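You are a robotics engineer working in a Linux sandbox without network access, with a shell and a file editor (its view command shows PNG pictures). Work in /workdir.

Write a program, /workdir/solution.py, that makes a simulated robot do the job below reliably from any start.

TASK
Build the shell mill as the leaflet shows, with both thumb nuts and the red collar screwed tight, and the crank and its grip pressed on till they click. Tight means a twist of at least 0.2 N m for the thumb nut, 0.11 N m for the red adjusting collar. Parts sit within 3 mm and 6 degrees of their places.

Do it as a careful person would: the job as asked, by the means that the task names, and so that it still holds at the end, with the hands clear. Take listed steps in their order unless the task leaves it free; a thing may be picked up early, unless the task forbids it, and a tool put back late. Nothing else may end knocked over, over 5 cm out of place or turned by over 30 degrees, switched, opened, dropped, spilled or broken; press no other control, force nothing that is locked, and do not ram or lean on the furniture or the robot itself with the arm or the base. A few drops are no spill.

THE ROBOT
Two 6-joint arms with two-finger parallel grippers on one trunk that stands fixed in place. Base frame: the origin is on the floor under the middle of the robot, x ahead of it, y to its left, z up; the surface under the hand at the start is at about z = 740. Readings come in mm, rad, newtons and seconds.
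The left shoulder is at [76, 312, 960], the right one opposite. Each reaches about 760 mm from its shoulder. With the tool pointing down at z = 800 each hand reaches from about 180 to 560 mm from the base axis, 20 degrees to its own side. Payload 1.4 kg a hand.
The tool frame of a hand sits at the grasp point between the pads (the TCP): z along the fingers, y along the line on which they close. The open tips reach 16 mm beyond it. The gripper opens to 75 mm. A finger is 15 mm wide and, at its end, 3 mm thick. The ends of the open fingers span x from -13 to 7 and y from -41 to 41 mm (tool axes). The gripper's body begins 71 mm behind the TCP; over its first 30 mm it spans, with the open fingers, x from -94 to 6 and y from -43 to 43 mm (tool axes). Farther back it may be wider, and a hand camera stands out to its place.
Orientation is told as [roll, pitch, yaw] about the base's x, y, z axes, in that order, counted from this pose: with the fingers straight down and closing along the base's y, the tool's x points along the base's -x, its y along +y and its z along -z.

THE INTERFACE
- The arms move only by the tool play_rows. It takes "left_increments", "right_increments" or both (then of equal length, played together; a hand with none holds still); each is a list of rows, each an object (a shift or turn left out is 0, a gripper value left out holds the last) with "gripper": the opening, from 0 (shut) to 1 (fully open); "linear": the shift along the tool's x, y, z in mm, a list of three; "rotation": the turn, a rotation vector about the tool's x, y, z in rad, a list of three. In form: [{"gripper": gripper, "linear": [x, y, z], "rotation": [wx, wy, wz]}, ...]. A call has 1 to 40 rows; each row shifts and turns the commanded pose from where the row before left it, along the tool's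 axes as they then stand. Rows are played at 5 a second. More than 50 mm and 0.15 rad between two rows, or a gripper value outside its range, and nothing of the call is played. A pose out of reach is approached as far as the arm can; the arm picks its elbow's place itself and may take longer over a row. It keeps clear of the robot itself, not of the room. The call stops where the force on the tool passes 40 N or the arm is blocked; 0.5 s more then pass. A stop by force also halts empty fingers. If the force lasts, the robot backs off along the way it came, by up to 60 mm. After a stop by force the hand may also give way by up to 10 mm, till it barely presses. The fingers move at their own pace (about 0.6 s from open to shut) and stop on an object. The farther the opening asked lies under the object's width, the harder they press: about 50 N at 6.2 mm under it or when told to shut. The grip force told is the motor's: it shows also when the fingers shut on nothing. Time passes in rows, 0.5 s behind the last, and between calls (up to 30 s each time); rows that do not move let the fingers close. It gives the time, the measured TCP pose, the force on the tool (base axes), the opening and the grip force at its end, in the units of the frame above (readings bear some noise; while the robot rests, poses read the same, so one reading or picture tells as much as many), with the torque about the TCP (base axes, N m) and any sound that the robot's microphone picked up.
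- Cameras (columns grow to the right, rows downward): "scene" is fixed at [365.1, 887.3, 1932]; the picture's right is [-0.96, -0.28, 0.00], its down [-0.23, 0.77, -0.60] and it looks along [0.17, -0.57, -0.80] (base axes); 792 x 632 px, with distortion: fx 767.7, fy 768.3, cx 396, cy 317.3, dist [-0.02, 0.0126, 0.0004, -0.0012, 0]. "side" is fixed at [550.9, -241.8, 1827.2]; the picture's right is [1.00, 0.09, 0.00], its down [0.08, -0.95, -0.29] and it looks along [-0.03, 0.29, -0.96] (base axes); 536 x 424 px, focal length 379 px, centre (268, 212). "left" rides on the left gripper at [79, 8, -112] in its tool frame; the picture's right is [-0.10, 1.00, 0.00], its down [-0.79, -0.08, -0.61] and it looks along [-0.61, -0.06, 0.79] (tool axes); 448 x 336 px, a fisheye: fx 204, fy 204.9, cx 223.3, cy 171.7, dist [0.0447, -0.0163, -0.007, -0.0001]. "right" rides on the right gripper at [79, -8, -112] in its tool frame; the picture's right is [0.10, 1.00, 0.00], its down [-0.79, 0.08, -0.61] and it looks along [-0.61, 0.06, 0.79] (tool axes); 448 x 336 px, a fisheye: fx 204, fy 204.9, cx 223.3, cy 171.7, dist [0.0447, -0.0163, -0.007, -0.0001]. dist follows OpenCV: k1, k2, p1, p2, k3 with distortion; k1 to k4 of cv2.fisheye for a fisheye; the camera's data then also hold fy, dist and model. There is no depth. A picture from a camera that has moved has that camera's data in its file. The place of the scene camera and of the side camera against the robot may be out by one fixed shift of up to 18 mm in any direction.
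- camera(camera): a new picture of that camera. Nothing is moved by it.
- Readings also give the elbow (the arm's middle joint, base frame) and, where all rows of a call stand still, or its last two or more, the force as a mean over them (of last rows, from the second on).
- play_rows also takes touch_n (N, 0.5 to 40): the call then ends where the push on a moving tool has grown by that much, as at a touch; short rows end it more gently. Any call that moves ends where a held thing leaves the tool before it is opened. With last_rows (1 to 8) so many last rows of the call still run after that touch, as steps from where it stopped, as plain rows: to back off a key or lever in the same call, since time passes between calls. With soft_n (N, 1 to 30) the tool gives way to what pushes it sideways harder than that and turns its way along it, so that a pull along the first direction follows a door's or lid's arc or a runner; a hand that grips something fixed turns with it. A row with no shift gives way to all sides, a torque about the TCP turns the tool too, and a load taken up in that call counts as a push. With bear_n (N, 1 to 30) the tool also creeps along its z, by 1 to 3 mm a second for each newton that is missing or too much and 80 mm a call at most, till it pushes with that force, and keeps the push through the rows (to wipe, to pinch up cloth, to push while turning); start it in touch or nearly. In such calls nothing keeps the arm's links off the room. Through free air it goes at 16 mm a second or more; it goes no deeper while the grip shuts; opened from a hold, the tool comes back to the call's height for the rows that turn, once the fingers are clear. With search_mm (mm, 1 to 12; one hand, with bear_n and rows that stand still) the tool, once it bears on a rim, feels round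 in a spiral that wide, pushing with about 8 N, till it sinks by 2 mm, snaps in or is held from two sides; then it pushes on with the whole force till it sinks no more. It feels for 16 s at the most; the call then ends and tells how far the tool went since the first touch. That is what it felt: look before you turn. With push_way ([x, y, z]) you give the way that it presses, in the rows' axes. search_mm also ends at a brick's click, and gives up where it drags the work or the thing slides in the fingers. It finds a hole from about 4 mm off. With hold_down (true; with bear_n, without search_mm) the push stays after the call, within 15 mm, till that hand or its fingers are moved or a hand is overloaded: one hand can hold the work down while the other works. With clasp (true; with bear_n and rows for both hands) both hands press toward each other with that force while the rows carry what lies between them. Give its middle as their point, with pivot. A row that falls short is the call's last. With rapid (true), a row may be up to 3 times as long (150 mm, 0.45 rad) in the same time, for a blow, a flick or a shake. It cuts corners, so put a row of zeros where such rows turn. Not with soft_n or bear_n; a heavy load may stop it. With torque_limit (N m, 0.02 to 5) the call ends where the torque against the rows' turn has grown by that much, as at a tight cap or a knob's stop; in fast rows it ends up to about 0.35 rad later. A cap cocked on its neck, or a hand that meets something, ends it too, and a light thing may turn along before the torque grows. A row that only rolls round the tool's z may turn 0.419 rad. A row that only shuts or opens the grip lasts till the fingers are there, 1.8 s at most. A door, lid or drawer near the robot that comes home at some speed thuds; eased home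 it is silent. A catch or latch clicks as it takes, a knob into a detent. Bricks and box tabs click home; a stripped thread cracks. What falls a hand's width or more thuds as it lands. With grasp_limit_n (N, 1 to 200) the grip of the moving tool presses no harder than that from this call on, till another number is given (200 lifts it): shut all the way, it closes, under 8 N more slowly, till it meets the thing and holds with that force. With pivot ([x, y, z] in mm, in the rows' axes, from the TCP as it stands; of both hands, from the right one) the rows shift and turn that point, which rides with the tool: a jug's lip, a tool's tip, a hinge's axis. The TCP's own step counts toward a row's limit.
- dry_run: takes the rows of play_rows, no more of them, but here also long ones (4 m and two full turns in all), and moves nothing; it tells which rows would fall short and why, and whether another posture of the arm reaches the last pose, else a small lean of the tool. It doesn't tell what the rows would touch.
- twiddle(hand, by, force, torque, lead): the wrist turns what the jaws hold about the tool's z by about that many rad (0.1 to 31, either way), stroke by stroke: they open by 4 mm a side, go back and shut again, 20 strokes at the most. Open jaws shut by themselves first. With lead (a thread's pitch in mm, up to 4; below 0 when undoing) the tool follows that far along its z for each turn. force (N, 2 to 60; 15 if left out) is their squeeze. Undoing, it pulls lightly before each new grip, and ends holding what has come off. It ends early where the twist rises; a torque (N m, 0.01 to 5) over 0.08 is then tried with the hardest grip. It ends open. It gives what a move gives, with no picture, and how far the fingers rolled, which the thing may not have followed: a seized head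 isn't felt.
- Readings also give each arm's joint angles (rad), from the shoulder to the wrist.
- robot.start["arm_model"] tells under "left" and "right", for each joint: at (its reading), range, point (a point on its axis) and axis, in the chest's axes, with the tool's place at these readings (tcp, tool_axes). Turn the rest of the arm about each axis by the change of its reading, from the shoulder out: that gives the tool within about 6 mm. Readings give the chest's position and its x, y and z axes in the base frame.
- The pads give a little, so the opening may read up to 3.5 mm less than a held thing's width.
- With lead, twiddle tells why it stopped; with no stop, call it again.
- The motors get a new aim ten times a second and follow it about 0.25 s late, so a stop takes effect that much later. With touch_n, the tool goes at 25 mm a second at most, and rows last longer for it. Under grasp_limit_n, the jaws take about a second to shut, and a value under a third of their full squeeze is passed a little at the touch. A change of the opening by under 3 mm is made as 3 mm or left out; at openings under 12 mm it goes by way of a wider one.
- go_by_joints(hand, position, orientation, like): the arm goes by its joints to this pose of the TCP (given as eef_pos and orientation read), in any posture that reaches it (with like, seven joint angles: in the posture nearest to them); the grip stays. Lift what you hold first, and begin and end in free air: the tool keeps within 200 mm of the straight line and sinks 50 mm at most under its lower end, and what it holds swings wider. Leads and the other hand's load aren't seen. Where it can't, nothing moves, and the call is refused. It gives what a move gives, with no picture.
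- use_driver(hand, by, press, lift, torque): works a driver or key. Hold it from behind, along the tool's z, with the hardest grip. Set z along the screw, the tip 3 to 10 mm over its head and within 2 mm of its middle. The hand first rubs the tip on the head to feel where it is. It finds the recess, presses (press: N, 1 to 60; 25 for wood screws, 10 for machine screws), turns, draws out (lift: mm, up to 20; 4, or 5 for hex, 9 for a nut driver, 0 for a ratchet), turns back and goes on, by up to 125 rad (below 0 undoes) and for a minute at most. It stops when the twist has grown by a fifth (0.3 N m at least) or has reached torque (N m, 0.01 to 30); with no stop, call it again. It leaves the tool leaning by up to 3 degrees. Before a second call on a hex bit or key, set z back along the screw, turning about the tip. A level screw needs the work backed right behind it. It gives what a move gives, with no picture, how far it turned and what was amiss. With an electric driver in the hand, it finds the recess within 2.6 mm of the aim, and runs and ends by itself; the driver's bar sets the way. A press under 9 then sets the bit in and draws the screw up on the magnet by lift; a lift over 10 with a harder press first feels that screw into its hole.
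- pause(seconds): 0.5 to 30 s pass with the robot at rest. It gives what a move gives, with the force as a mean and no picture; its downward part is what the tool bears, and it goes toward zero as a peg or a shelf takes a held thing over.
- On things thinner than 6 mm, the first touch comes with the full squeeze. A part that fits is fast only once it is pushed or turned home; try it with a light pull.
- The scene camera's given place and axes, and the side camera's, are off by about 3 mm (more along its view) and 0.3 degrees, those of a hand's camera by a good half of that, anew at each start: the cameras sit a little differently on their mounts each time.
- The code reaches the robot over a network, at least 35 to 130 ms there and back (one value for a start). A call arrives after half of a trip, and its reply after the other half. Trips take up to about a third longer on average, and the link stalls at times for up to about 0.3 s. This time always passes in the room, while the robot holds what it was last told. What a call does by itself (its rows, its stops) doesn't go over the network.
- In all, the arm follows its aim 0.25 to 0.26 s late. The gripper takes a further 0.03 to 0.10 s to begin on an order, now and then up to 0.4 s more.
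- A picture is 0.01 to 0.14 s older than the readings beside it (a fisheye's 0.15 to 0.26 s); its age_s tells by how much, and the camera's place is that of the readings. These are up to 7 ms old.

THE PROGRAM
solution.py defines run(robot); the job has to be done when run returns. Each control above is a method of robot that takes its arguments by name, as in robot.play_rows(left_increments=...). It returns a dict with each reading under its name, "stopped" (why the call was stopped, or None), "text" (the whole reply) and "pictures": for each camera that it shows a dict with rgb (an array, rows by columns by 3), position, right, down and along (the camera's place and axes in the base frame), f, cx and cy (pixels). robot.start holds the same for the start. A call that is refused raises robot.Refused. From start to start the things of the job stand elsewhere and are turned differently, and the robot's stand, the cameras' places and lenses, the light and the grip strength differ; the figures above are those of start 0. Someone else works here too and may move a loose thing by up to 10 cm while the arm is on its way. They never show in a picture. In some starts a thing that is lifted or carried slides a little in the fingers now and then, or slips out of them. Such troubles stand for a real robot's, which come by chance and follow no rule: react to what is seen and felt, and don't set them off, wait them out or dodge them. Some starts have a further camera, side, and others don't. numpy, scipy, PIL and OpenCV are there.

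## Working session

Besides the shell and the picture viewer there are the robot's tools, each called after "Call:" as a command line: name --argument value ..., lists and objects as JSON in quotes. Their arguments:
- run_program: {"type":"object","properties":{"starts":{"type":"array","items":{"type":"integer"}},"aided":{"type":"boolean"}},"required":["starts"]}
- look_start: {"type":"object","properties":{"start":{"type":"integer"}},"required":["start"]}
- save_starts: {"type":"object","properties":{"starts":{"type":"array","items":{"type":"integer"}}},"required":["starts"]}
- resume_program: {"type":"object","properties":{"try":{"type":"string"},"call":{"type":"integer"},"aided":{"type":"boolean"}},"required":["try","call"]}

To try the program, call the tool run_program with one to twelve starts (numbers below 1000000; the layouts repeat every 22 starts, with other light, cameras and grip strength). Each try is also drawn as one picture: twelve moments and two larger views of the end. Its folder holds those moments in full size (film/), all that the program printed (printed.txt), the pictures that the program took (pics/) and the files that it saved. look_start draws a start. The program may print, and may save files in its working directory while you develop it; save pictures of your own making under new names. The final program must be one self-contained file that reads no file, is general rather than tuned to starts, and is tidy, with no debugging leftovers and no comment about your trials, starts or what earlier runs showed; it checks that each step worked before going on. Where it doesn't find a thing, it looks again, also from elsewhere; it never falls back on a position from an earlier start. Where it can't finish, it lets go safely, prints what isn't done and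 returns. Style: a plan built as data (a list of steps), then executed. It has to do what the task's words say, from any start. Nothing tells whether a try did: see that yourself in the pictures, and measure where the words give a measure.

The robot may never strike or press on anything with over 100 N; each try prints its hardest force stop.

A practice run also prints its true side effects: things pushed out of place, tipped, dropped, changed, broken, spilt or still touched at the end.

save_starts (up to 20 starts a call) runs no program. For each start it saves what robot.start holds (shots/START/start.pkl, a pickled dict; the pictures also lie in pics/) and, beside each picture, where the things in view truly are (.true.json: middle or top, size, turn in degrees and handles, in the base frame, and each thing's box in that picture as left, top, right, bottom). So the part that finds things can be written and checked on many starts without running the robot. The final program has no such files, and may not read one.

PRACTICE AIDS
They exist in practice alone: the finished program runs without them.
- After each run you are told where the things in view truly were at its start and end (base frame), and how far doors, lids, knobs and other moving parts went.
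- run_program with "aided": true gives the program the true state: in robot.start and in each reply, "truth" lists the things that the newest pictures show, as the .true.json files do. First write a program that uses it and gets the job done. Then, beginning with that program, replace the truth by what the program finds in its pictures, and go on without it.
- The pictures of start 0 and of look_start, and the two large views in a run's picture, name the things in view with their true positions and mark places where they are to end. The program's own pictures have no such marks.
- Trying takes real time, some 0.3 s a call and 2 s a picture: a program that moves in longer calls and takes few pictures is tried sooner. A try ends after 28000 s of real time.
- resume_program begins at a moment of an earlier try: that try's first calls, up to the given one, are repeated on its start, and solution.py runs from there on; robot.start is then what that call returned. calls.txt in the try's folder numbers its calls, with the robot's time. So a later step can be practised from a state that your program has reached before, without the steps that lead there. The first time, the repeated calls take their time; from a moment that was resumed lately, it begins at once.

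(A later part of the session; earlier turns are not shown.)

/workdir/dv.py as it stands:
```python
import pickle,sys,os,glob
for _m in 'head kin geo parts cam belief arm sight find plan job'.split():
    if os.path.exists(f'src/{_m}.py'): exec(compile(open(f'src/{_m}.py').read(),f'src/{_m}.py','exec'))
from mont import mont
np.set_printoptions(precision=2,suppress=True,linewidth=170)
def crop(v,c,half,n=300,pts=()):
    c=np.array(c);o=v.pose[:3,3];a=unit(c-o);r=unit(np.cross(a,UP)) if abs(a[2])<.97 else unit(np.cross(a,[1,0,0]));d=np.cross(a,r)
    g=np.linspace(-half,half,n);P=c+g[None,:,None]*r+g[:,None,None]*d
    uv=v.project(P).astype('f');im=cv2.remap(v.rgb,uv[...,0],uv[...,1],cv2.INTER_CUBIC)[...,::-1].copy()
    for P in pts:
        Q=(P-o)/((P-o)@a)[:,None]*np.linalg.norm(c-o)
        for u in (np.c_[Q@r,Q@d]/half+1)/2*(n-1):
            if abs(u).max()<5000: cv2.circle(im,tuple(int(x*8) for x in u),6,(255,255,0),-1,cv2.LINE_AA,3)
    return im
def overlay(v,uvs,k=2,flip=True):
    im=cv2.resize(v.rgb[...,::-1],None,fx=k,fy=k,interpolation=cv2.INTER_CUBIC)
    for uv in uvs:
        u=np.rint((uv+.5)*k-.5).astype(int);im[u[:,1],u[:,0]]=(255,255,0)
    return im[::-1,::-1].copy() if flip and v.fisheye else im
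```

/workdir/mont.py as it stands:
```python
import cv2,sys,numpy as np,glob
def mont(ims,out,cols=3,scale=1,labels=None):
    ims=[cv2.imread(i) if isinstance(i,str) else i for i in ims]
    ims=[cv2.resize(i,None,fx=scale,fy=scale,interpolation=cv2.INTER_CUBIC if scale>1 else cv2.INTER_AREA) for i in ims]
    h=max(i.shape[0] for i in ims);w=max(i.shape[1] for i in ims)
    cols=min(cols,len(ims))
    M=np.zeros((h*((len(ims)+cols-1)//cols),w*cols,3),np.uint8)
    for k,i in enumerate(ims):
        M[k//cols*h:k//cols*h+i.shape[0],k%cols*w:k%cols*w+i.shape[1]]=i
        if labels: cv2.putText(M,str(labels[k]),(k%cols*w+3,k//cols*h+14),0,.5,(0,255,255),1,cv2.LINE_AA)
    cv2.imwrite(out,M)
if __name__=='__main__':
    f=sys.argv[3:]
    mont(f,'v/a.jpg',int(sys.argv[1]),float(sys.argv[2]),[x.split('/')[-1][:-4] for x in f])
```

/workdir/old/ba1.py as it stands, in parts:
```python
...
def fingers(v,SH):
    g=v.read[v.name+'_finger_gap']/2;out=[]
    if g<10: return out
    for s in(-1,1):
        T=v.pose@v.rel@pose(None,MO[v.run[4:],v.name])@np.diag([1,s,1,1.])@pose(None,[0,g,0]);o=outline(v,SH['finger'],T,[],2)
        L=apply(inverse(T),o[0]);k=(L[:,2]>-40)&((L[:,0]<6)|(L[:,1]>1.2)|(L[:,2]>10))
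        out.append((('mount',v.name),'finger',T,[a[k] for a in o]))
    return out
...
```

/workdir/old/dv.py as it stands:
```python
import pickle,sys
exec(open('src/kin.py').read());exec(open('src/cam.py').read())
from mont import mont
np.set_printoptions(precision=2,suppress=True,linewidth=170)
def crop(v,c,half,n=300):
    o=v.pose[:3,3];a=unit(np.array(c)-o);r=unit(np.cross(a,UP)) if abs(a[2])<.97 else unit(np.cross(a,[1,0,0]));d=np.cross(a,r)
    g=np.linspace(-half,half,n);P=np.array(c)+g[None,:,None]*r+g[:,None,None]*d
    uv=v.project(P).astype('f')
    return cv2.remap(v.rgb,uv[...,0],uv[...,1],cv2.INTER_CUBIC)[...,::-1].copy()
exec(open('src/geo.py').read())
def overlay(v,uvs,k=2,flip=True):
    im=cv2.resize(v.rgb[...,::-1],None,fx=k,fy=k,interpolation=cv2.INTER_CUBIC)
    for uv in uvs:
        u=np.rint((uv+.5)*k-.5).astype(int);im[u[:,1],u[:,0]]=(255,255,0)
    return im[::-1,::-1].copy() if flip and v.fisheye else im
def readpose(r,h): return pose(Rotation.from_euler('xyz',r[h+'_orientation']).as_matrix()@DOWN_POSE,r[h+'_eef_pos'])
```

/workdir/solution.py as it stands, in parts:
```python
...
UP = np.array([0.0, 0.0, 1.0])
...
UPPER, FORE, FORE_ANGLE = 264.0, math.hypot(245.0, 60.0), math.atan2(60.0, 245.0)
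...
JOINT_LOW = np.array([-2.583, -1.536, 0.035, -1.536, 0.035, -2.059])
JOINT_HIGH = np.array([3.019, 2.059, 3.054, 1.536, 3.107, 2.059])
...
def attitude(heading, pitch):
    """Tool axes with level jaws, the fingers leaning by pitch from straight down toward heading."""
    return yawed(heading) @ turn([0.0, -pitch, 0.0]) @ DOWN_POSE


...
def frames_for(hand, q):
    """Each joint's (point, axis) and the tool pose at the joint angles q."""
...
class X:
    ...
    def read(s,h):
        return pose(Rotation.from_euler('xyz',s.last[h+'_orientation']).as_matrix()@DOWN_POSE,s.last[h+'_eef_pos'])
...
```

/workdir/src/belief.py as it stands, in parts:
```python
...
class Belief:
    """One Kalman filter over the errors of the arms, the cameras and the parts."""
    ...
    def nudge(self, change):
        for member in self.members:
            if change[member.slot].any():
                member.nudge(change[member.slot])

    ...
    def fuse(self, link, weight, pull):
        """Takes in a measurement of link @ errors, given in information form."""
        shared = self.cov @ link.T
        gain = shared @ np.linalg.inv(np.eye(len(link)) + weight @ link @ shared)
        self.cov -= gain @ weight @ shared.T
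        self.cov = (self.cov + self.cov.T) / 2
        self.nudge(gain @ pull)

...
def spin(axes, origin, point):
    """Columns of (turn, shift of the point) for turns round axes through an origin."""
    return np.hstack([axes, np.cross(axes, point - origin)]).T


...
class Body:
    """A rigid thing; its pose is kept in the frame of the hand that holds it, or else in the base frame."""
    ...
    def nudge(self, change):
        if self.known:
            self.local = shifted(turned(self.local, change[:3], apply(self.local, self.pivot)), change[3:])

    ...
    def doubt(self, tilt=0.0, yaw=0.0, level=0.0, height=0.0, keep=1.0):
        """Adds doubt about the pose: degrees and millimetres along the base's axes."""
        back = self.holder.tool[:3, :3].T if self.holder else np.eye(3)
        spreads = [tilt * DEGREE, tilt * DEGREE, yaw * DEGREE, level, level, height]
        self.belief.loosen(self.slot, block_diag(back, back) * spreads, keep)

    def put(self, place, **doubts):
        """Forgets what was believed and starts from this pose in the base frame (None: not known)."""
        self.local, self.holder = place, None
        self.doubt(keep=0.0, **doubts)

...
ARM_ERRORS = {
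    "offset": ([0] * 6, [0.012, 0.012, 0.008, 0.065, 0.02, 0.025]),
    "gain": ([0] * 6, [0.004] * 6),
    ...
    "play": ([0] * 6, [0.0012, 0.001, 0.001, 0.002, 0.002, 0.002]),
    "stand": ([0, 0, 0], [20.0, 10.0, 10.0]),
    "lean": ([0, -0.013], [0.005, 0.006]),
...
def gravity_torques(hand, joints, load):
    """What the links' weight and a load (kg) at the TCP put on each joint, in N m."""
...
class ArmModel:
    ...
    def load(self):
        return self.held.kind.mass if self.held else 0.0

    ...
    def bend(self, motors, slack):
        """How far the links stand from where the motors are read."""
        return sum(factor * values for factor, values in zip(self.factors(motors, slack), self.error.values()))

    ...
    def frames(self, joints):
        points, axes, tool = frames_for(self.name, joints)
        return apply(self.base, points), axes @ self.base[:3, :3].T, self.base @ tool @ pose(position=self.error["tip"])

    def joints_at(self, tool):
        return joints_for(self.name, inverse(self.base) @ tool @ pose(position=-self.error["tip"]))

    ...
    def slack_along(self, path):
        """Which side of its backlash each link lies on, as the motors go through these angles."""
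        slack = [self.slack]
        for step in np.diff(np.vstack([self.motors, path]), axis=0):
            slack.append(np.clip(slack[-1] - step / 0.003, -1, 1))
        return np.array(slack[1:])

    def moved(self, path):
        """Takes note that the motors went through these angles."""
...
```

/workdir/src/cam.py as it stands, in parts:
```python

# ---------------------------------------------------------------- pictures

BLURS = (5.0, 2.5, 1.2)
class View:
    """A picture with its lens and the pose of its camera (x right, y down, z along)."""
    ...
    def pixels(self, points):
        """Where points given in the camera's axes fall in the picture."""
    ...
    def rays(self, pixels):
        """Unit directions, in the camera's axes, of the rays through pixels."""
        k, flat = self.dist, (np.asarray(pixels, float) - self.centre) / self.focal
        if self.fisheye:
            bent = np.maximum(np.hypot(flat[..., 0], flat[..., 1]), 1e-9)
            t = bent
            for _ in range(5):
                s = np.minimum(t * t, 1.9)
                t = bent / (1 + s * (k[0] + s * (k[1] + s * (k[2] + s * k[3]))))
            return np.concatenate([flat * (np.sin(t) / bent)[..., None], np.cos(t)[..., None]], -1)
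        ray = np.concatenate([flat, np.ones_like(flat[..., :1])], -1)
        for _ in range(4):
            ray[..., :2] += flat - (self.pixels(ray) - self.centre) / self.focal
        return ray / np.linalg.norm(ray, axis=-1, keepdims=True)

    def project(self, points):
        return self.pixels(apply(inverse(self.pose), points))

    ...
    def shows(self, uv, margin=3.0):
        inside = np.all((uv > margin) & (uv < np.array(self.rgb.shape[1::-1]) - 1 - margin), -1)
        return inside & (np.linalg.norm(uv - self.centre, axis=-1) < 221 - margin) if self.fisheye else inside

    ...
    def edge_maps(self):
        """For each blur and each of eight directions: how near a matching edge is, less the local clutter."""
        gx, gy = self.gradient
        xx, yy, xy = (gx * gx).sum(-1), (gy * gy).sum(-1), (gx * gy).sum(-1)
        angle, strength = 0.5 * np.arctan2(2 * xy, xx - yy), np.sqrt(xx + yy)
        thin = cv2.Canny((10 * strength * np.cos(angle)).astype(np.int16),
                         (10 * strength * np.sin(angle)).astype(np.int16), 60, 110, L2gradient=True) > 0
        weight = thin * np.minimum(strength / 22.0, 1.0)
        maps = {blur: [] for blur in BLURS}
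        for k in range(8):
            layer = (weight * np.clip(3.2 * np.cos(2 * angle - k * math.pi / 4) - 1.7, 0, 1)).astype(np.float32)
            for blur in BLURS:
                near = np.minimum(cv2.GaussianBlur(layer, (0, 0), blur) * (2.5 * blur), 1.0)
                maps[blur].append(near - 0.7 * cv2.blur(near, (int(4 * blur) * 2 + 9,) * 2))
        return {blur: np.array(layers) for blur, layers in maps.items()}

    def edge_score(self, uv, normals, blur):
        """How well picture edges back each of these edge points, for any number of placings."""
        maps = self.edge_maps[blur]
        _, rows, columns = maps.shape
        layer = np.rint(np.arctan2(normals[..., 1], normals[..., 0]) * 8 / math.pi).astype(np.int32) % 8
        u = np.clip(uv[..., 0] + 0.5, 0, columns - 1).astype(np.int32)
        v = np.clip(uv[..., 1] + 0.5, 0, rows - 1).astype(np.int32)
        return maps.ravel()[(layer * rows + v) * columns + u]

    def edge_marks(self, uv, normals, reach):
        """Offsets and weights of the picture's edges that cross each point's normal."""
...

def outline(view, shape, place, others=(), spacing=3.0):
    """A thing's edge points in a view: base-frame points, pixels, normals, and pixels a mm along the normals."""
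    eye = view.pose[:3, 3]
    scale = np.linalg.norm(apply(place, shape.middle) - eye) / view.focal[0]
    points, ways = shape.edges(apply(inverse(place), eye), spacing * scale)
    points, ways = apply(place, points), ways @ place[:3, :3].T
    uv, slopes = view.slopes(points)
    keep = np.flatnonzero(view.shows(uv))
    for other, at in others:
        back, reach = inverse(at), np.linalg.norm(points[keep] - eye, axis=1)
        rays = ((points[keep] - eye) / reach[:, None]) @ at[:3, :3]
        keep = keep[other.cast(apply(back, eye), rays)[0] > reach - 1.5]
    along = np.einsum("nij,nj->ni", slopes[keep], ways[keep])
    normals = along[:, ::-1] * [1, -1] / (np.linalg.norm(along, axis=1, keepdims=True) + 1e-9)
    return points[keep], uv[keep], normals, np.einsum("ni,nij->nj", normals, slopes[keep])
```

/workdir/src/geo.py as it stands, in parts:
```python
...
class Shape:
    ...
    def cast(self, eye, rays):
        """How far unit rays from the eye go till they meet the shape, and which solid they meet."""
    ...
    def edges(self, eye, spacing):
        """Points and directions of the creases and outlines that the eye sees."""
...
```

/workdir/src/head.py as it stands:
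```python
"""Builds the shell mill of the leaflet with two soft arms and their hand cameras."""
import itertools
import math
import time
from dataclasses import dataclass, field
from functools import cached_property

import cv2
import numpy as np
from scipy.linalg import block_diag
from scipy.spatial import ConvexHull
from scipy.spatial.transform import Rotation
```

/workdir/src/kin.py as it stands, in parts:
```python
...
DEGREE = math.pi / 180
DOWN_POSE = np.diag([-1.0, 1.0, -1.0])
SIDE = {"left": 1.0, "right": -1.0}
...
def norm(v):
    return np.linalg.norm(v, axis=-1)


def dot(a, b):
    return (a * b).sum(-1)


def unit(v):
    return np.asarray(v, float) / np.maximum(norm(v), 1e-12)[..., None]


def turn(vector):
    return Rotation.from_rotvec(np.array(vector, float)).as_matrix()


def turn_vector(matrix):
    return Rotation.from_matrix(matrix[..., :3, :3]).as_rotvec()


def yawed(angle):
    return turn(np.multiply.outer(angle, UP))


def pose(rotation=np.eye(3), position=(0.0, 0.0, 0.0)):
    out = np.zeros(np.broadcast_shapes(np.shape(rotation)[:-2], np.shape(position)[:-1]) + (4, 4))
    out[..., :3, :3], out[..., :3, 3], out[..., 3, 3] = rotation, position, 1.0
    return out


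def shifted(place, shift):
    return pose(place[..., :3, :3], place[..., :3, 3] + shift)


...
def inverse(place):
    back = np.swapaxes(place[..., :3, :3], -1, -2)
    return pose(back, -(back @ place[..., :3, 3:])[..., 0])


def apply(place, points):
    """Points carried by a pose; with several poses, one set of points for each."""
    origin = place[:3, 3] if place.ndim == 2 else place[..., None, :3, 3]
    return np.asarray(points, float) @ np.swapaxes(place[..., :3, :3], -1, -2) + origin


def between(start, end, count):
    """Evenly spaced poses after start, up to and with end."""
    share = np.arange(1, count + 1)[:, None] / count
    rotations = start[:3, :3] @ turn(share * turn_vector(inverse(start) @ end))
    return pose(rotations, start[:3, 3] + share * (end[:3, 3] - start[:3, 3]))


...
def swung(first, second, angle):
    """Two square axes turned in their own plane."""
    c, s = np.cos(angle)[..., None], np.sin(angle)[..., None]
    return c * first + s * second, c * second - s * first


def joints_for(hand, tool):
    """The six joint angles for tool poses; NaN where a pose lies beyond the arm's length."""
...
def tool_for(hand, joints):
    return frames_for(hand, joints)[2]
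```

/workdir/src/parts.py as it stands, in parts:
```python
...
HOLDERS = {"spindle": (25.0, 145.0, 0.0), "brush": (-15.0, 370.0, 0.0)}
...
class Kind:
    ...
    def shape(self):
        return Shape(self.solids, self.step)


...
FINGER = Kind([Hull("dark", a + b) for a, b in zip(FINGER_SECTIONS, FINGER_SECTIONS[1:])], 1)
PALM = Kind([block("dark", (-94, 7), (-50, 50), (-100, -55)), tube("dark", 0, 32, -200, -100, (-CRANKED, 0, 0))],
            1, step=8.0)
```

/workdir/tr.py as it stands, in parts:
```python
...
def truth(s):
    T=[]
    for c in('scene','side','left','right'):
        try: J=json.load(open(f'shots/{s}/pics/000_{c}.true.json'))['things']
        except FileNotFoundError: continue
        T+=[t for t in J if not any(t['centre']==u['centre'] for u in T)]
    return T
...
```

```bash
cd /workdir && python3 - <<'EOF'
c=open('src/cam.py').read()
c=c[:c.index("def outline(")].rstrip()+"\n\n"
c=c.replace("ray / np.linalg.norm(ray, axis=-1, keepdims=True)","unit(ray)").replace("np.linalg.norm(uv - self.centre, axis=-1)","norm(uv - self.centre)")
c=c.replace("return {blur: np.array(layers) for blur, layers in maps.items()}","return {blur: (np.array(layers) * 125).astype(np.int8) for blur, layers in maps.items()}").replace("return maps.ravel()[(layer * rows + v) * columns + u]","return maps.ravel()[(layer * rows + v) * columns + u] / np.float32(125)")
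open('src/cam.py','w').write(c)
EOF
cat > src/arm.py <<'EOF'

# ---------------------------------------------------------------- driving an arm

FULL_GAP = 75.0
STIFFNESS = np.array([80.0, 80.0, 80.0, 10.0, 10.0, 10.0])
FRICTION = np.array([0.003, 0.004, 0.004, 0.007, 0.007, 0.006])
FRICTION_PER_LOAD = np.array([0.0, 0.0012, 0.0012, 0.004, 0.004, 0.0])


class Setback(Exception):
    """A step went otherwise than planned."""


def read_pose(reply, hand):
    return pose(Rotation.from_euler("xyz", reply[hand + "_orientation"]).as_matrix() @ DOWN_POSE,
                reply[hand + "_eef_pos"])


class Arm(ArmModel):
    """Moves the true hand by aiming each soft joint past its friction and its load."""

    def __init__(self, robot, belief, name):
        self.robot, self.reply, self.aim = robot, robot.start, read_pose(robot.start, name)
        super().__init__(belief, name, self.aim, inverse(self.aim) @ View(name, robot.start["pictures"][name]).told)
        self.fingers = [Body(belief, "finger", FINGER) for _ in range(2)]
        self.drag, self.bias = np.ones(6), np.zeros(6)
        self.note_gap()

    def note_gap(self):
        self.gap = self.reply[self.name + "_finger_gap"]
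        for finger, side in zip(self.fingers, (-1, 1)):
            finger.holder, finger.local = self, pose(np.diag([1, side, 1]), [0, side * self.gap / 2, 0])

    def rows_through(self, aims):
        rows = []
        for aim in aims:
            step = inverse(self.aim) @ aim
            for goal in between(self.aim, aim, 1 + int(max(norm(step[:3, 3]) / 49, norm(turn_vector(step)) / 0.148))):
                step = inverse(self.aim) @ goal
                linear, rotation = step[:3, 3].round(1), turn_vector(step).round(4)
                self.aim = self.aim @ pose(turn(rotation), linear)
                rows.append({"linear": linear.tolist(), "rotation": rotation.tolist()})
        return rows

    def play(self, rows, path=(), **options):
        """Plays rows and takes in the readings; tells whether they all ran."""
        for first in range(0, len(rows), 40):
            self.reply = self.robot.play_rows(**{self.name + "_increments": rows[first:first + 40]}, **options)
            if self.reply["stopped"]:
                self.aim, path = read_pose(self.reply, self.name), ()
                break
        self.note_gap()
        self.moved(np.vstack([*path, self.motors_at(read_pose(self.reply, self.name))]))
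        return not self.reply["stopped"]

    def motors_at(self, reading):
        coarse = np.delete(self.reply[self.name + "_joint angles"], 2)
        fine = joints_for(self.name, reading)
        return fine if np.all(abs(fine - coarse) < 0.2) else coarse

    def follow(self, joints, push=(0.0, 0.0, 0.0), free=True, relax=False, **options):
        """Goes through joint angles, one a row; free tells that nothing touches, push is a force to end with (N)."""
        slack = self.slack_along(joints - self.joints + self.motors)
        motors = joints - self.bend(joints - self.error["offset"], slack)
        ways = [np.zeros(6)]
        for step in np.diff(np.vstack([self.motors, motors]), axis=0):
            ways.append(np.clip(ways[-1] + step / 0.002, -1, 1))
        torques = gravity_torques(self.name, joints, self.load)
        friction = np.array(ways[1:]) * (FRICTION + FRICTION_PER_LOAD * abs(torques))
        points, axes, tool = self.frames(joints[-1])
        pushing = np.outer(np.arange(1, len(joints) + 1) / len(joints), push @ spin(axes, points, tool[:3, 3])[3:])
        rest = motors + self.bias + (pushing / 1000 + gravity_torques(self.name, joints, 0.0) - torques) / STIFFNESS
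        aims = list(rest + self.drag * friction)
        aims += [aims[-1], rest[-1]] if relax else []
        ran = self.play(self.rows_through(tool_for(self.name, np.array(aims))), motors[:-1], **options)
        self.trace = (motors[-1] - self.motors, ways[-1], torques[-1], self.bias + self.drag * friction[-1], len(joints), relax, self.joints)  #DEV
        if ran and free:
            short = np.clip(motors[-1] - self.motors, -0.012, 0.012) * (abs(ways[-1]) == 1)
            self.drag = np.clip(self.drag + 0.2 * short / (friction[-1] + 1e-9), 0.4, 1.8)
            self.bias = np.clip(self.bias + 0.2 * short, -0.03, 0.03)
        return ran

    def glide(self, goal, pace=8.0, **options):
        """Moves the hand along a straight line, pace millimetres a row."""
        step = inverse(self.tool) @ goal
        count = 1 + int(max(norm(step[:3, 3]), 150 * norm(turn_vector(step))) / pace)
        joints = self.joints_at(between(self.tool, goal, count))
        if np.isnan(joints).any():
            raise Setback(f"the {self.name} hand can't reach that far")
        return self.follow(joints, **options)

    def set_gap(self, gap, **options):
        return self.play([{"gripper": float(np.clip(gap / FULL_GAP, 0, 1))}], **options)

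EOF
cat > src/sight.py <<'EOF'

# ---------------------------------------------------------------- matching shapes to pictures

class Sight:
    """The edges of a placed shape that a view shows."""

    def __init__(self, view, shape, place, blockers=(), spacing=2.5):
        self.view, self.middle, eye = view, apply(place, shape.middle), view.pose[:3, 3]
        self.range = norm(self.middle - eye)
        self.scale = self.range / view.focal[0]
        points, ways = shape.edges(apply(inverse(place), eye), spacing * self.scale)
        points, ways = apply(place, points), ways @ place[:3, :3].T
        uv, slopes = view.slopes(points)
        keep = np.flatnonzero(view.shows(uv))
        keep = keep[unhidden(eye, points[keep], blockers)]
        self.share = len(keep) / max(len(points), 1)
        self.points, self.uv, self.slopes = points[keep], uv[keep], slopes[keep]
        self.normals = unit(np.einsum("nij,nj->ni", self.slopes, ways[keep])[:, ::-1] * [1, -1])

    @cached_property
    def flow(self):
        """How each pixel moves with a turn and a shift of the shape (n x 2 x 6)."""
        return np.concatenate([np.cross((self.points - self.middle)[:, None], self.slopes), self.slopes], 2)

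    @cached_property
    def floor(self):
        """The covariance of what no number of edge points can settle: errors of shape, light and lens."""
        size = max(norm(self.uv.std(0)), 1.0)
        ray = unit(self.middle - self.view.pose[:3, 3])
        return block_diag(np.eye(3) * (0.25 / size) ** 2,
                          np.eye(3) * (0.08 + 0.15 * self.scale) ** 2 + np.outer(ray, ray) * (0.3 * self.range / size) ** 2)

    def gather(self, move, reach):
        """Finds the picture's edges near where the shape's lie after a move."""
        self.rows = np.einsum("ni,nij->nj", self.normals, self.flow)
        offsets, self.strengths = self.view.edge_marks(self.uv + self.flow @ move, self.normals, reach)
        self.offsets = offsets + (self.rows @ move)[:, None]

    def weigh(self, move, blur):
        """What the edges near a move tell about the move, in information form."""
        odds = self.strengths * np.exp(-0.5 * ((self.offsets - (self.rows @ move)[:, None]) / blur) ** 2)
        total = odds.sum(1)
        self.support = np.minimum(total, 1).mean()
        weighted = self.rows.T * total / (total + 0.3) / (0.3 + blur) ** 2
        weight, pull = weighted @ self.rows, weighted @ (dot(odds, self.offsets) / (total + 1e-9))
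        damping = np.linalg.inv(np.eye(6) + weight @ self.floor)
        return damping @ weight, damping @ pull


def unhidden(eye, points, blockers):
    """Which points the eye sees past the blockers, given as (shape, pose)."""
    seen, reach, rays = np.ones(len(points), bool), norm(points - eye), unit(points - eye)
    if len(points) and len(blockers):
        middles = np.array([place[:3, :3] @ shape.middle + place[:3, 3] for shape, place in blockers]) - eye
        radii = np.array([shape.radius for shape, _ in blockers])
        along = rays @ middles.T
        nearest = np.clip(along, 0, reach[:, None])
        near = dot(middles, middles) - nearest * (2 * along - nearest) < radii ** 2
        for index in np.flatnonzero(near.any(0)):
            (shape, place), tested = blockers[index], np.flatnonzero(near[:, index] & seen)
            depth = shape.cast((eye - place[:3, 3]) @ place[:3, :3], rays[tested] @ place[:3, :3])[0]
            seen[tested] = depth > reach[tested] - 1.5
    return seen


def root_of(cov):
    values, vectors = np.linalg.eigh(cov)
    return vectors * np.sqrt(np.maximum(values, 0))


def anneal(score, sway, blurs, random, crowd=500):
    """The best standard-normal numbers by a score; one unit of each moves the pixels by its sway."""
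    draws = random.normal(size=(crowd * (6 if sway.max() > 8 else 2), len(sway))) * 1.3
    draws[0] = 0
    for blur in blurs:
        best = draws[np.argsort(0.003 * dot(draws, draws) - score(draws.astype(np.float32), blur))[:30]]
        steps = random.normal(size=(crowd, len(sway))) / np.sqrt(4 + 2 * (sway / blur) ** 2)
        draws = np.vstack([best, best[(random.random(crowd) ** 2 * 30).astype(int)] + steps])
    return best[0]


class FixedCamera(Body):
    """A camera in the room; like an arm, it tells its pose and how that follows from the errors."""

    def __init__(self, belief, name, picture):
        super().__init__(belief, name, None, View(name, picture).told)
        self.doubt(tilt=0.5, yaw=0.5, level=12.0, height=12.0)

    @property
    def camera(self):
        return self.pose

    def motion(self, point, lens=True):
        return super().motion(point)


class World:
    """The arms, the cameras and the things on the bench, kept up to date from pictures."""

    def __init__(self, robot, names):
        self.robot, self.belief, self.random = robot, Belief(), np.random.default_rng(0)
        self.arms = {hand: Arm(robot, self.belief, hand) for hand in SIDE}
        self.cameras = {name: self.arms.get(name) or FixedCamera(self.belief, name, picture)
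                        for name, picture in robot.start["pictures"].items()}
        self.mill, self.plank = Body(self.belief, "base", MILL), Body(self.belief, "board", PLANK)
        self.parts = {name: Body(self.belief, name, KINDS[name.split()[-1]]) for name in names}

    @property
    def things(self):
        return [body for body in (self.mill, *self.parts.values()) if body.known]

    def other(self, arm):
        return next(each for each in self.arms.values() if each is not arm)

    def floor(self, points):
        """The height of the table, the board or the mill's foot plate under points."""
        flat = apply(inverse(self.mill.pose), points)[..., :2]
        on_board, on_plate = (np.all((flat > low) & (flat < high), -1) for low, high in (BOARD, PLATE))
        return self.mill.pose[2, 3] + BOARD_THICKNESS * (on_board - 1.0) + PLATE_THICKNESS * on_plate

    def hands(self):
        return [(body.shape, body.pose) for arm in self.arms.values() for body in arm.fingers] + [
            (PALM.shape, arm.tool) for arm in self.arms.values()]

    def sight(self, view, body):
        view.pose = self.cameras[view.name].camera
        others = [(thing.shape, thing.pose) for thing in self.things if thing is not body]
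        return Sight(view, body.shape, body.pose, others + self.hands())

    def snap(self, name):
        time.sleep(0.3)
        view = View(name, self.robot.camera(camera=name)["pictures"][name])
        if name in self.arms:
            self.arms[name].moved([self.arms[name].motors_at(view.told @ inverse(self.arms[name].mount))])
        view.pose = self.cameras[name].camera
        return view

    def lock(self, view, bodies, least=0.25):
        """Fits bodies and the camera to a view together; gives the sights, each with its support by the picture."""
        belief, camera, change = self.belief, self.cameras[view.name], np.zeros(len(self.belief.cov))
        for breadth in (1.0, 0.35, 0.12, 0.0):
            sights = {body: sight for body in bodies if len((sight := self.sight(view, body)).uv) > 7}
            if not sights:
                belief.nudge(-change)
                return {}
            link = np.vstack([body.motion(s.middle) - camera.motion(s.middle, lens=True) for body, s in sights.items()])
            cov = link @ belief.cov @ link.T
            move, travel = self.rough_move(view, list(sights.values()), root_of(cov) * breadth)
            if travel < 3.0:
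                break
            step = belief.cov @ link.T @ np.linalg.solve(cov + 1e-9 * np.diag(np.diag(cov) + 1e-6), move)
            belief.nudge(step)
            change += step
        belief.nudge(-change)
        made = link @ change
        for sight, own in zip(sights.values(), move.reshape(-1, 6)):
            sight.gather(own, 4.0)
        for blur in (1.5, 1.1, 0.8, 0.6, 0.6):
            weights, pulls = zip(*(sight.weigh(own, blur) for sight, own in zip(sights.values(), move.reshape(-1, 6))))
            trusted = np.repeat([sight.support > least for sight in sights.values()], 6)
            weight = block_diag(*weights) * trusted
            pull = np.concatenate(pulls) * trusted + weight @ made
            move = cov @ np.linalg.solve(np.eye(len(cov)) + weight @ cov, pull) - made
        belief.fuse(link, weight, pull)
        view.pose = camera.camera
        return sights

    def rough_move(self, view, sights, root):
        """Searches the moves that the doubts allow; gives the best one and how many pixels it spans."""
        flow = np.concatenate([sight.flow @ own for sight, own in zip(sights, np.split(root, len(sights)))])
        pick = self.random.permutation(len(flow))[:250]
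        uv, normals = (np.vstack(c)[pick].astype(np.float32) for c in zip(*((s.uv, s.normals) for s in sights)))
        across = np.einsum("ni,nij->nj", normals, flow[pick])
        _, sway, ways = np.linalg.svd(across / math.sqrt(len(pick)), full_matrices=False)
        if sway[0] < 0.8:
            return np.zeros(len(root)), 0.0
        sway, ways = sway[sway > 0.3][:7], ways[sway > 0.3][:7]
        flow = (flow[pick] @ ways.T).reshape(-1, len(sway)).T.astype(np.float32)

        def score(draws, blur):
            return view.edge_score(uv + (draws @ flow).reshape(len(draws), -1, 2), normals, blur).mean(1)

        best = anneal(score, sway, [b for b in np.repeat(BLURS, 2) if b < 1.6 * sway[0]], self.random)
        return root @ (best @ ways), norm(best * sway)

    def in_view(self, view, body):
        middle = apply(inverse(view.pose), body.middle)
        size = body.shape.radius / norm(middle) * view.focal[0]
        return size > 8 and view.shows(view.pixels(middle), -size / 2)

    def look(self, name, skip=()):
        """Takes a picture and places the camera by the things that are known to stand still."""
        view = self.snap(name)
        marks = [body for body in self.things if not body.holder and body not in skip and self.in_view(view, body)]
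        view.sights = self.lock(view, [self.plank] + marks)
        return view

    def find_mill(self, view):
        """Searches a view for the mill's base on its board; gives how well it fits and its pose."""
        best = pose(position=[520.0, 0.0, 749.0])
        for span, step, yaws, blur in ((220, 5.0, range(-12, 13, 6), 5.0), (25, 2.0, range(-4, 5), 2.5),
                                       (5, 0.5, np.arange(-1, 1.1, 0.25), 2.5)):
            line = np.arange(-span, span + 0.1, step)
            shifts, found = np.array(list(itertools.product(line, line, [0.0]))), []
            for yaw in yaws:
                place = best @ pose(yawed(yaw * DEGREE))
                scores = 0.0
                for kind, worth in ((MILL, 1.0), (PLANK, 0.3)):
                    sight = Sight(view, kind.shape, place, spacing=10.0)
                    if len(sight.uv):
                        uv = view.project(sight.points + shifts[:, None])
                        scores = scores + worth * (view.edge_score(uv, sight.normals, blur) * view.shows(uv)).mean(1)
                found.append((np.max(scores), shifted(place, shifts[np.argmax(scores)])))
            fit, best = max(found, key=lambda each: each[0])
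        return fit, best

EOF
cat > t1.py <<'EOF'
from dv import *
from tr import truth
class R: pass
for s in range(0,40):
    r=R();r.start=pickle.load(open(f'shots/{s}/start.pkl','rb'));w=World(r,[])
    m=np.array([t for t in truth(s) if t['name']=='mill spindle'][0]['centre'])-[25,145,73];o=f'{s}';t=time.time()
    for c in('scene','side'):
        if c in r.start['pictures']:
            f,T=w.find_mill(View(c,r.start['pictures'][c]));o+=f' | {f:.2f} {(T[:2,3]-m[:2]).round()} {turn_vector(T)[2]/DEGREE:.1f}'
    print(o,round(time.time()-t,1))
EOF
python3 t1.py | paste - -
```

```text
0 | 0.76 [12.  2.] 0.0 | 0.74 [12.  5.] 0.0 2.7	1 | 0.67 [-6.  2.] 0.0 | 0.44 [  8. -11.] 0.5 2.8
2 | 0.72 [-8. 10.] 0.0 | 0.58 [2. 8.] -0.5 2.5	3 | 0.73 [  5. -10.] -0.8 | 0.70 [16.  2.] -0.2 2.9
4 | 0.77 [2. 6.] 0.5 | 0.66 [-8. 11.] -0.5 2.8	5 | 0.69 [ 5. -0.] 1.0 | 0.71 [-10.  -4.] 0.2 2.7
6 | 0.64 [24. 34.] -0.5 | 0.63 [18.  1.] 0.5 2.9	7 | 0.62 [-9. -4.] 0.2 | 0.71 [-1. -2.] 0.0 2.4
8 | 0.75 [ 4. -4.] -0.2 | 0.70 [ 6. -4.] 0.0 2.3	9 | 0.67 [-14. -17.] 0.0 | 0.56 [-4.  2.] 0.2 2.7
10 | 0.73 [ -2. -12.] 0.2 | 0.72 [-6. -6.] 0.5 3.0	11 | 0.60 [ 6. -2.] -0.2 | 0.69 [  2. -10.] 0.0 2.5
12 | 0.67 [  8. -13.] -0.5 | 0.73 [ 9. -3.] 0.0 2.7	13 | 0.73 [  2. -20.] 0.0 | 0.71 [ 3. -8.] 0.2 2.7
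14 | 0.69 [-12.  -6.] -0.2 | 0.40 [-4. 17.] 0.2 2.8	15 | 0.72 [-12.   4.] 0.2 | 0.69 [-8. -2.] -0.2 2.4
16 | 0.69 [ -4. -21.] 0.2 | 0.48 [ 2. -2.] 0.5 3.1	17 | 0.73 [5. 6.] 0.0 | 0.63 [-2.  8.] 0.2 3.5
18 | 0.69 [12. -8.] 0.2 | 0.73 [7. 0.] -0.2 2.8	19 | 0.73 [-1. -1.] 0.0 | 0.49 [10.  9.] -0.5 2.4
20 | 0.67 [  4. -14.] 0.0 | 0.72 [18.  0.] -0.2 2.8	21 | 0.71 [ -7. -18.] 0.0 | 0.75 [-9. -4.] -0.2 2.8
22 | 0.75 [-11.  -6.] 0.0 | 0.74 [-8. -9.] 0.2 2.5	23 | 0.71 [ 2. 10.] 0.2 | 0.72 [ 9. 14.] 0.5 2.3
24 | 0.70 [-2. 20.] -0.2 | 0.58 [ 3. 12.] 0.5 2.5	25 | 0.75 [ 6. -9.] -0.2 | 0.68 [ 7. -3.] -0.2 2.6
26 | 0.68 [ -0. -22.] 0.2 | 0.57 [  3. -12.] 0.0 2.8	27 | 0.72 [ 6. -8.] 0.2 | 0.48 [18. -8.] 1.8 3.0
28 | 0.71 [ 0. 11.] 0.0 | 0.70 [6. 6.] 0.0 2.8	29 | 0.68 [-12.  11.] 0.5 | 0.70 [-6.  1.] -0.5 2.3
30 | 0.73 [-2. -9.] 0.0 | 0.57 [12.  3.] 0.2 2.8	31 | 0.71 [ 0. -0.] 0.2 | 0.37 [28.  6.] 6.8 2.6
32 | 0.69 [-10.   6.] 0.0 | 0.29 [254. 110.] -4.3 2.6	33 | 0.72 [-4. -9.] -0.2 | 0.71 [-4. -6.] -0.2 2.9
34 | 0.75 [-2.  3.] -0.2 | 0.51 [3. 8.] 0.2 2.9	35 | 0.71 [ 3. -4.] 0.0 | 0.65 [-8. 12.] -0.5 2.6
36 | 0.72 [ 4. -4.] -0.8 | 0.74 [-3. -2.] 0.0 2.6	37 | 0.65 [ -8. -12.] 0.0 | 0.73 [-2. 10.] 0.0 2.9
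38 | 0.70 [-10.  -8.] 0.0 | 0.33 [260.  50.] -1.5 2.5	39 | 0.67 [-12.  -1.] -0.2 | 0.67 [ 6. 28.] -0.8 2.8
```

```bash
cd /workdir && sed -i 's/"offset": (\[0\] \* 6, \[0.012,/"offset": ([0] * 6, [0.015,/; s/\[20.0, 10.0, 10.0\]/[22.0, 16.0, 8.0]/' src/belief.py && cat > src/plan.py <<'EOF'

# ---------------------------------------------------------------- keeping clear, paths and viewpoints

LEAFLET_X = 180.0
PLATFORM = np.array([160.0, 435.0, 840.0])
AMPLE = 25.0
LINK_RADII = np.array([12, 12, 12, 17, 36, 42, 42, 45, 36, 36, 36, 45], float)
HAND_RADII = np.array([14, 25, 36, 40] * 2, float)


def link_balls(hand, points, axes, tool):
    """Centres of the balls that cover the camera on its bar, the wrist and the forearm."""
    y = 8.0 * SIDE[hand]
    near = apply(tool, [(10, y / 2, -120), (35, y, -120), (60, y, -120), (84, y, -118), (-44, 0, -120), (-44, 0, -165)])
    elbow, wrist = points[..., 2:3, :], points[..., 3:4, :]
    motor = points[..., 4:5, :] + 50 * SIDE[hand] * axes[..., 4:5, :]
    return np.concatenate([near, motor, wrist + (elbow - wrist) * np.linspace(0, 1, 5)[:, None]], -2)


def hand_distance(points, gap):
    """How far points in the tool's frame lie from the fingers and the palm."""
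    beside = np.column_stack([points[:, 0], abs(points[:, 1]) - gap / 2, points[:, 2]])
    return np.minimum(FINGER.shape.distance(beside), PALM.solids[0].distance(points) - 3)


def strain(arm, joints):
    """A cost that grows as joints near their ends or the arm nears its full length."""
    motors = joints - arm.error["offset"]
    spare = np.minimum(np.minimum(motors - JOINT_LOW, JOINT_HIGH - motors).min(-1), 1.35 - abs(motors[..., 4] - 1.57))
    spare = np.minimum(spare - 0.07, motors[..., 2] - FORE_ANGLE - 0.3)
    return np.where(spare > 0, 2 * np.clip(1 - spare / 0.35, 0, 1) ** 2, np.inf)


class Space:
    """What one arm has to keep clear of, as things stand now."""

    def __init__(self, world, arm, skip=(), alone=False):
        self.world, self.arm, other = world, arm, world.other(arm)
        self.held = arm.held if arm.held not in skip else None
        points = np.vstack([apply(body.pose, body.shape.skin) for body in world.things
                            if body not in skip and body is not arm.held])
        cells = (points // 14) @ [1.0, 1e3, 1e6]
        self.points = points[np.argsort(cells)]
        _, self.firsts, self.counts = np.unique(np.sort(cells), return_index=True, return_counts=True)
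        self.centres = (self.points[self.firsts] // 14 + 0.5) * 14
        self.tree = KDTree(points)
        hand = [(x, s * (other.gap / 2 + y), z) for s in (-1, 1)
                for x, y, z in ((0, 0, 5), (-12, 3, -18), (-25, 12, -55), (-65, 12, -72))]
        self.other = None if alone else np.vstack([link_balls(other.name, other.points, other.axes, other.tool),
                                                   apply(other.tool, hand)])

    def open_air(self, points):
        """How far points lie over the bench and short of the leaflet."""
        return np.minimum(points[..., 2] - self.world.floor(points), self.world.mill.pose[0, 3] + LEAFLET_X - points[..., 0])

    def link_room(self, joints):
        """The room round the camera and the arm's links, less the margin that they need."""
        arm = self.arm
        balls = link_balls(arm.name, *arm.frames(joints))
        room = (np.minimum(self.tree.query(balls, distance_upper_bound=80)[0], self.open_air(balls) + 3) - LINK_RADII - 5).min(1)
        points, axes, tool = frames_for(arm.name, joints - arm.error["offset"])
        ends = np.concatenate([link_balls(arm.name, points, axes, tool)[:, 3:8], tool[:, None, :3, 3]], 1)
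        sizes = np.append(LINK_RADII[3:8], 30.0)
        platform = norm(np.maximum(np.where([False, True, False], abs(ends), ends) - PLATFORM, 0)) - sizes - 12
        upper = points[:, 1:2] + (points[:, 2:3] - points[:, 1:2]) * np.linspace(-0.25, 1, 6)[:, None]
        own = norm(ends[:, :, None] - upper[:, None]).min(2) - sizes - 55
        room = np.minimum(room, np.minimum(platform, own).min(1))
        if self.other is not None:
            apart = norm(balls[:, :, None] - self.other) - LINK_RADII[:, None] - np.append(LINK_RADII, HAND_RADII)
            room = np.minimum(room, apart.min((1, 2)) - 10)
        return room

    def floor_room(self, tools, gaps):
        """The room under the fingers."""
        skin = apply(tools, FINGER_RIM)
        spread = (tools[:, :3, 1] * np.reshape(gaps, (-1, 1)) / 2)[:, None] + tools[:, None, :3, 1] * FINGER_RIM[:, 1:2]
        middle = skin - tools[:, None, :3, 1] * FINGER_RIM[:, 1:2]
        return np.minimum(self.open_air(middle + spread), self.open_air(middle - spread)).min(1)

    def nearest(self, frames, middle, radius, distance, enough):
        """For each frame, the least distance(points in the frame, its index) of any obstacle point."""
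        back, room = inverse(frames), np.full(len(frames), enough)
        index, cell = np.nonzero(cdist(apply(frames, [middle])[:, 0], self.centres) < radius + enough + 12)

        def measure(points):
            return distance(np.einsum("nij,nj->ni", back[index, :3, :3], points) + back[index, :3, 3], index)

        close = measure(self.centres[cell]) < enough + 12
        counts = self.counts[cell[close]]
        index = np.repeat(index[close], counts)
        members = np.repeat(self.firsts[cell[close]] - np.cumsum(counts) + counts, counts) + np.arange(counts.sum())
        np.minimum.at(room, index, measure(self.points[members]))
        return room

    def room(self, joints, gaps, enough=AMPLE):
        """The least room round the arm, the hand and what it holds, at each set of joint angles."""
        tools, gaps = self.arm.frames(joints)[2], np.broadcast_to(gaps, len(joints))
        rooms = [self.link_room(joints), self.floor_room(tools, gaps),
                 self.nearest(tools, (-40, 0, -55), 100, lambda points, index: hand_distance(points, gaps[index]), enough)]
        if self.other is not None:
            local = apply(inverse(tools), self.other).reshape(-1, 3)
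            apart = hand_distance(local, np.repeat(gaps, len(self.other))).reshape(len(tools), -1)
            rooms.append((apart - np.append(LINK_RADII, HAND_RADII)).min(1) - 5)
        if self.held:
            shape, places = self.held.shape, tools @ self.held.local
            rooms += [self.open_air(apply(places, shape.skin[::3])).min(1),
                      self.nearest(places, shape.middle, shape.radius, lambda points, _: shape.distance(points), enough)]
        return np.min(rooms, 0)

    def line(self, start, end, pace):
        """Joint angles from start to end that move the hand about pace millimetres each."""
        probes = apply(self.arm.frames(np.linspace(start, end, 5))[2], [(0, 0, 10), (80, 0, -115), (-44, 0, -170)])
        length = max(norm(np.diff(probes, axis=0)).sum(0).max(), 250 * abs(end - start).max())
        return np.linspace(start, end, 2 + int(length / pace))[1:]

    def detours(self, joints):
        """Poses higher up and nearer the shoulder than this one, as joint angles, the nearest first."""
        tool = self.arm.frames(joints)[2]
        inward = unit((SHOULDER[self.arm.name] - tool[:3, 3]) * [1, 1, 0])
        shifts = [UP * up + inward * back for up, back in ((40, 0), (0, 60), (90, 0), (50, 70), (150, 20), (110, 90), (40, 140),
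                                                           (215, 30), (190, 110), (250, 90), (130, 190), (250, 190))]
        options = self.arm.joints_at(shifted(tool, np.array(shifts)))
        return [joints, *options[strain(self.arm, options) < np.inf]]

    def path(self, goal, pace):
        """Joint angles for each row of a clear way to the goal's joint angles, or None."""
        start, gap = self.arm.joints, self.arm.gap
        ends = self.room(np.array([start, goal]), gap)
        tips = self.arm.frames(np.array([start, goal]))[2][:, :3, 3]
        verdicts = {}

        def clear(a, b):
            key = a.tobytes() + b.tobytes()
            if key not in verdicts:
                joints = self.line(a, b, 14.0)
                needed = np.minimum((ends - 2 + 0.1 * cdist(self.arm.frames(joints)[2][:, :3, 3], tips)).min(1), 18)
                verdicts[key] = np.all(self.room(joints, gap, 19.0) > needed)
            return verdicts[key]

        middles = [[]] + [[joints_for(self.arm.name, pose(attitude(0.0, 0.6), (x, y * SIDE[self.arm.name], 1030)))]
                          for x, y in ((380, 300), (400, 150))]
        routes = [[start, a, *middle, b, goal] for a in self.detours(start) for b in self.detours(goal) for middle in middles]
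        for route in sorted(routes, key=lambda route: norm(np.diff(route, axis=0)).sum()):
            legs = [(a, b) for a, b in zip(route, route[1:]) if a is not b]
            if all(clear(a, b) for a, b in legs[:1] + legs[:0:-1]):
                return np.vstack([self.line(a, b, pace) for a, b in legs])
        return None

    def viewpoints(self, point, cost):
        """Clear joint angles from which the camera has the point in free view, the best by cost(eye - point) first."""
        arm, away = self.arm, point - SHOULDER[self.arm.name]
        bearing, rise, distance, aside, dip = (grid.ravel() for grid in np.meshgrid(
            math.atan2(away[1], away[0]) + np.arange(-75, 76, 15) * DEGREE, np.arange(5, 80, 12) * DEGREE,
            [150.0, 185.0, 225.0, 280.0, 340.0], [-0.55, 0.0, 0.55], [0.27, 0.48]))
        offsets = distance[:, None] * swung(-swung(*np.eye(3)[:2], bearing)[0], UP, rise)[0]
        rotations = attitude(bearing + aside + 0.1 * SIDE[arm.name], 0.913 - rise + dip)
        joints = arm.joints_at(pose(rotations, point + offsets - rotations @ arm.mount[:3, 3]))
        costs = cost(offsets) + 0.3 * strain(arm, joints) + 0.3 * abs(aside) + 0.1 * abs(joints[:, 5])
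        order = np.argsort(costs)[:np.isfinite(costs).sum()]
        for first in range(0, len(order), 30):
            batch = joints[order[first:first + 30]]
            yield from batch[self.room(batch, arm.gap) > 20]

EOF
sed -i 's/from scipy.spatial import ConvexHull/from scipy.spatial import ConvexHull, KDTree\nfrom scipy.spatial.distance import cdist/' src/head.py
sed -i 's/^PALM = Kind/FINGER_RIM = np.vstack([*np.linspace(FINGER_SECTIONS[0], FINGER_SECTIONS[1], 5), *FINGER_SECTIONS[2:]])\nPALM = Kind/' src/parts.py
cat > exp1.py <<'EOF'
import pickle
np.set_printoptions(precision=2,suppress=True,linewidth=200)
def travel(w,arm,goal):
    p=Space(w,arm).path(goal,40.)
    if p is None: print('no path');return False
    if not arm.follow(p): print(arm.reply['stopped'])
def park(arm): return joints_for(arm.name,pose(attitude(0.25*SIDE[arm.name],0.35),(330,400*SIDE[arm.name],1000)))
def run(robot):
    t0=time.time();w=World(robot,['spindle','brush']);V=[];TR=[]
    def look(name,tag):
        arm=w.cameras[name];before=arm.camera.copy();v=w.look(name);f={}
        if name in SIDE and arm.gap>20: f=w.lock(v,arm.fingers)
        D=inverse(before)@arm.camera
        print(name[0],tag,{b.name:round(s.support,2) for b,s in {**v.sights,**f}.items()},D[:3,3].round(1),(turn_vector(D)*1000).round())
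        V.append(dict(name=name,tag=tag,pic=LAST[0],pose=arm.camera.copy(),arms={h:(a.motors,a.slack,a.gap,a.tool) for h,a in w.arms.items()}))
    LAST=[0];cam=robot.camera
    class Rb:
        start=robot.start
        def camera(s,camera): r=cam(camera=camera);LAST[0]=dict(r['pictures'][camera]);return r
    w.robot=Rb()
    fit,place=w.find_mill(View('scene',robot.start['pictures']['scene']))
    w.mill.put(place);w.plank.put(place)
    for n in HOLDERS: w.parts[n].put(place@pose(position=HOLDERS[n]),tilt=1,level=.5,height=.1)
    for h,arm in w.arms.items():
        arm.follow(Space(w,arm).line(arm.joints,park(arm),40))
    look('scene','scene')
    for h,arm in w.arms.items():
        s=SIDE[h];m=place[:3,3];az=math.atan2(*(m-SHOULDER[h])[1::-1])
        for hd,p,back,z in((az,25,130,270),(az-s*.4,45,40,255),(az+s*.3,50,90,200)):
            travel(w,arm,arm.joints_at(pose(attitude(hd,p*DEGREE),m+[-back*math.cos(hd),-back*math.sin(hd),z])));look(h,'mill')
        for k in range(8):
            T=pose(attitude(az+w.random.uniform(-.3,.3),w.random.uniform(44,52)*DEGREE),m+[-30,0,215]) if k<4 else pose(attitude(w.random.uniform(-.3,.3),w.random.uniform(30,50)*DEGREE),[w.random.uniform(350,440),s*w.random.uniform(100,400),860])
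            travel(w,arm,arm.joints_at(shifted(T,45*UP)));e=[]
            for dz in(25,12,0,0):
                arm.glide(shifted(T,dz*UP),5.,relax=k%2);e.append(arm.tool[:3,3]-T[:3,3]-dz*UP);TR.append((h,k,dz,e[-1],arm.trace))
        arm.set_gap(0)
        for x,y in((-165,75),(-165,230),(-165,385),(20,385),(20,230),(105,60)):
            pt=apply(place,[x,s*y,0]);want=unit((SHOULDER[h]-pt)*[1,1,0])*110+[0,0,250]
            q=next(Space(w,arm).viewpoints(pt,lambda o:norm(o-want)/100+10*(o[:,2]<205)),None)
            if q is None: print('no view',x,y);continue
            travel(w,arm,q);look(h,f'{x},{s*y:.0f} {(arm.camera[:3,3]-pt).round()}')
        travel(w,arm,park(arm))
    pickle.dump(dict(V=V,TR=TR,mill=place,truth=robot.start['truth'],err={h:a.values for h,a in w.arms.items()},cov=w.belief.cov),open('sv.pkl','wb'))
    print(' '*1500,'real',time.time()-t0,'cpu',time.process_time())
EOF
cat > mk.sh <<'EOF'
#!/bin/sh
# mk.sh [dev file]: build solution.py
cd /workdir; : > solution.py
for m in head kin geo parts cam belief arm sight find plan job; do [ -f src/$m.py ] && cat src/$m.py >> solution.py; done
for f in "$@"; do cat $f >> solution.py; done
python3 -c "compile(open('solution.py').read(),'s','exec')"
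EOF
chmod +x mk.sh; ./mk.sh exp1.py; env | grep -i thread; python3 -c "import sys,scipy,numpy,cv2;print(sys.version,scipy.__version__,numpy.__version__,cv2.__version__)"; df -h /workdir | tail -1
```

```text
3.13.15 (main, Aug  5 2026, 12:25:43) [GCC 15.3.0] 1.16.1 2.3.5 4.12.0
/dev/vda        252G  1.9G   80G   3% /
```

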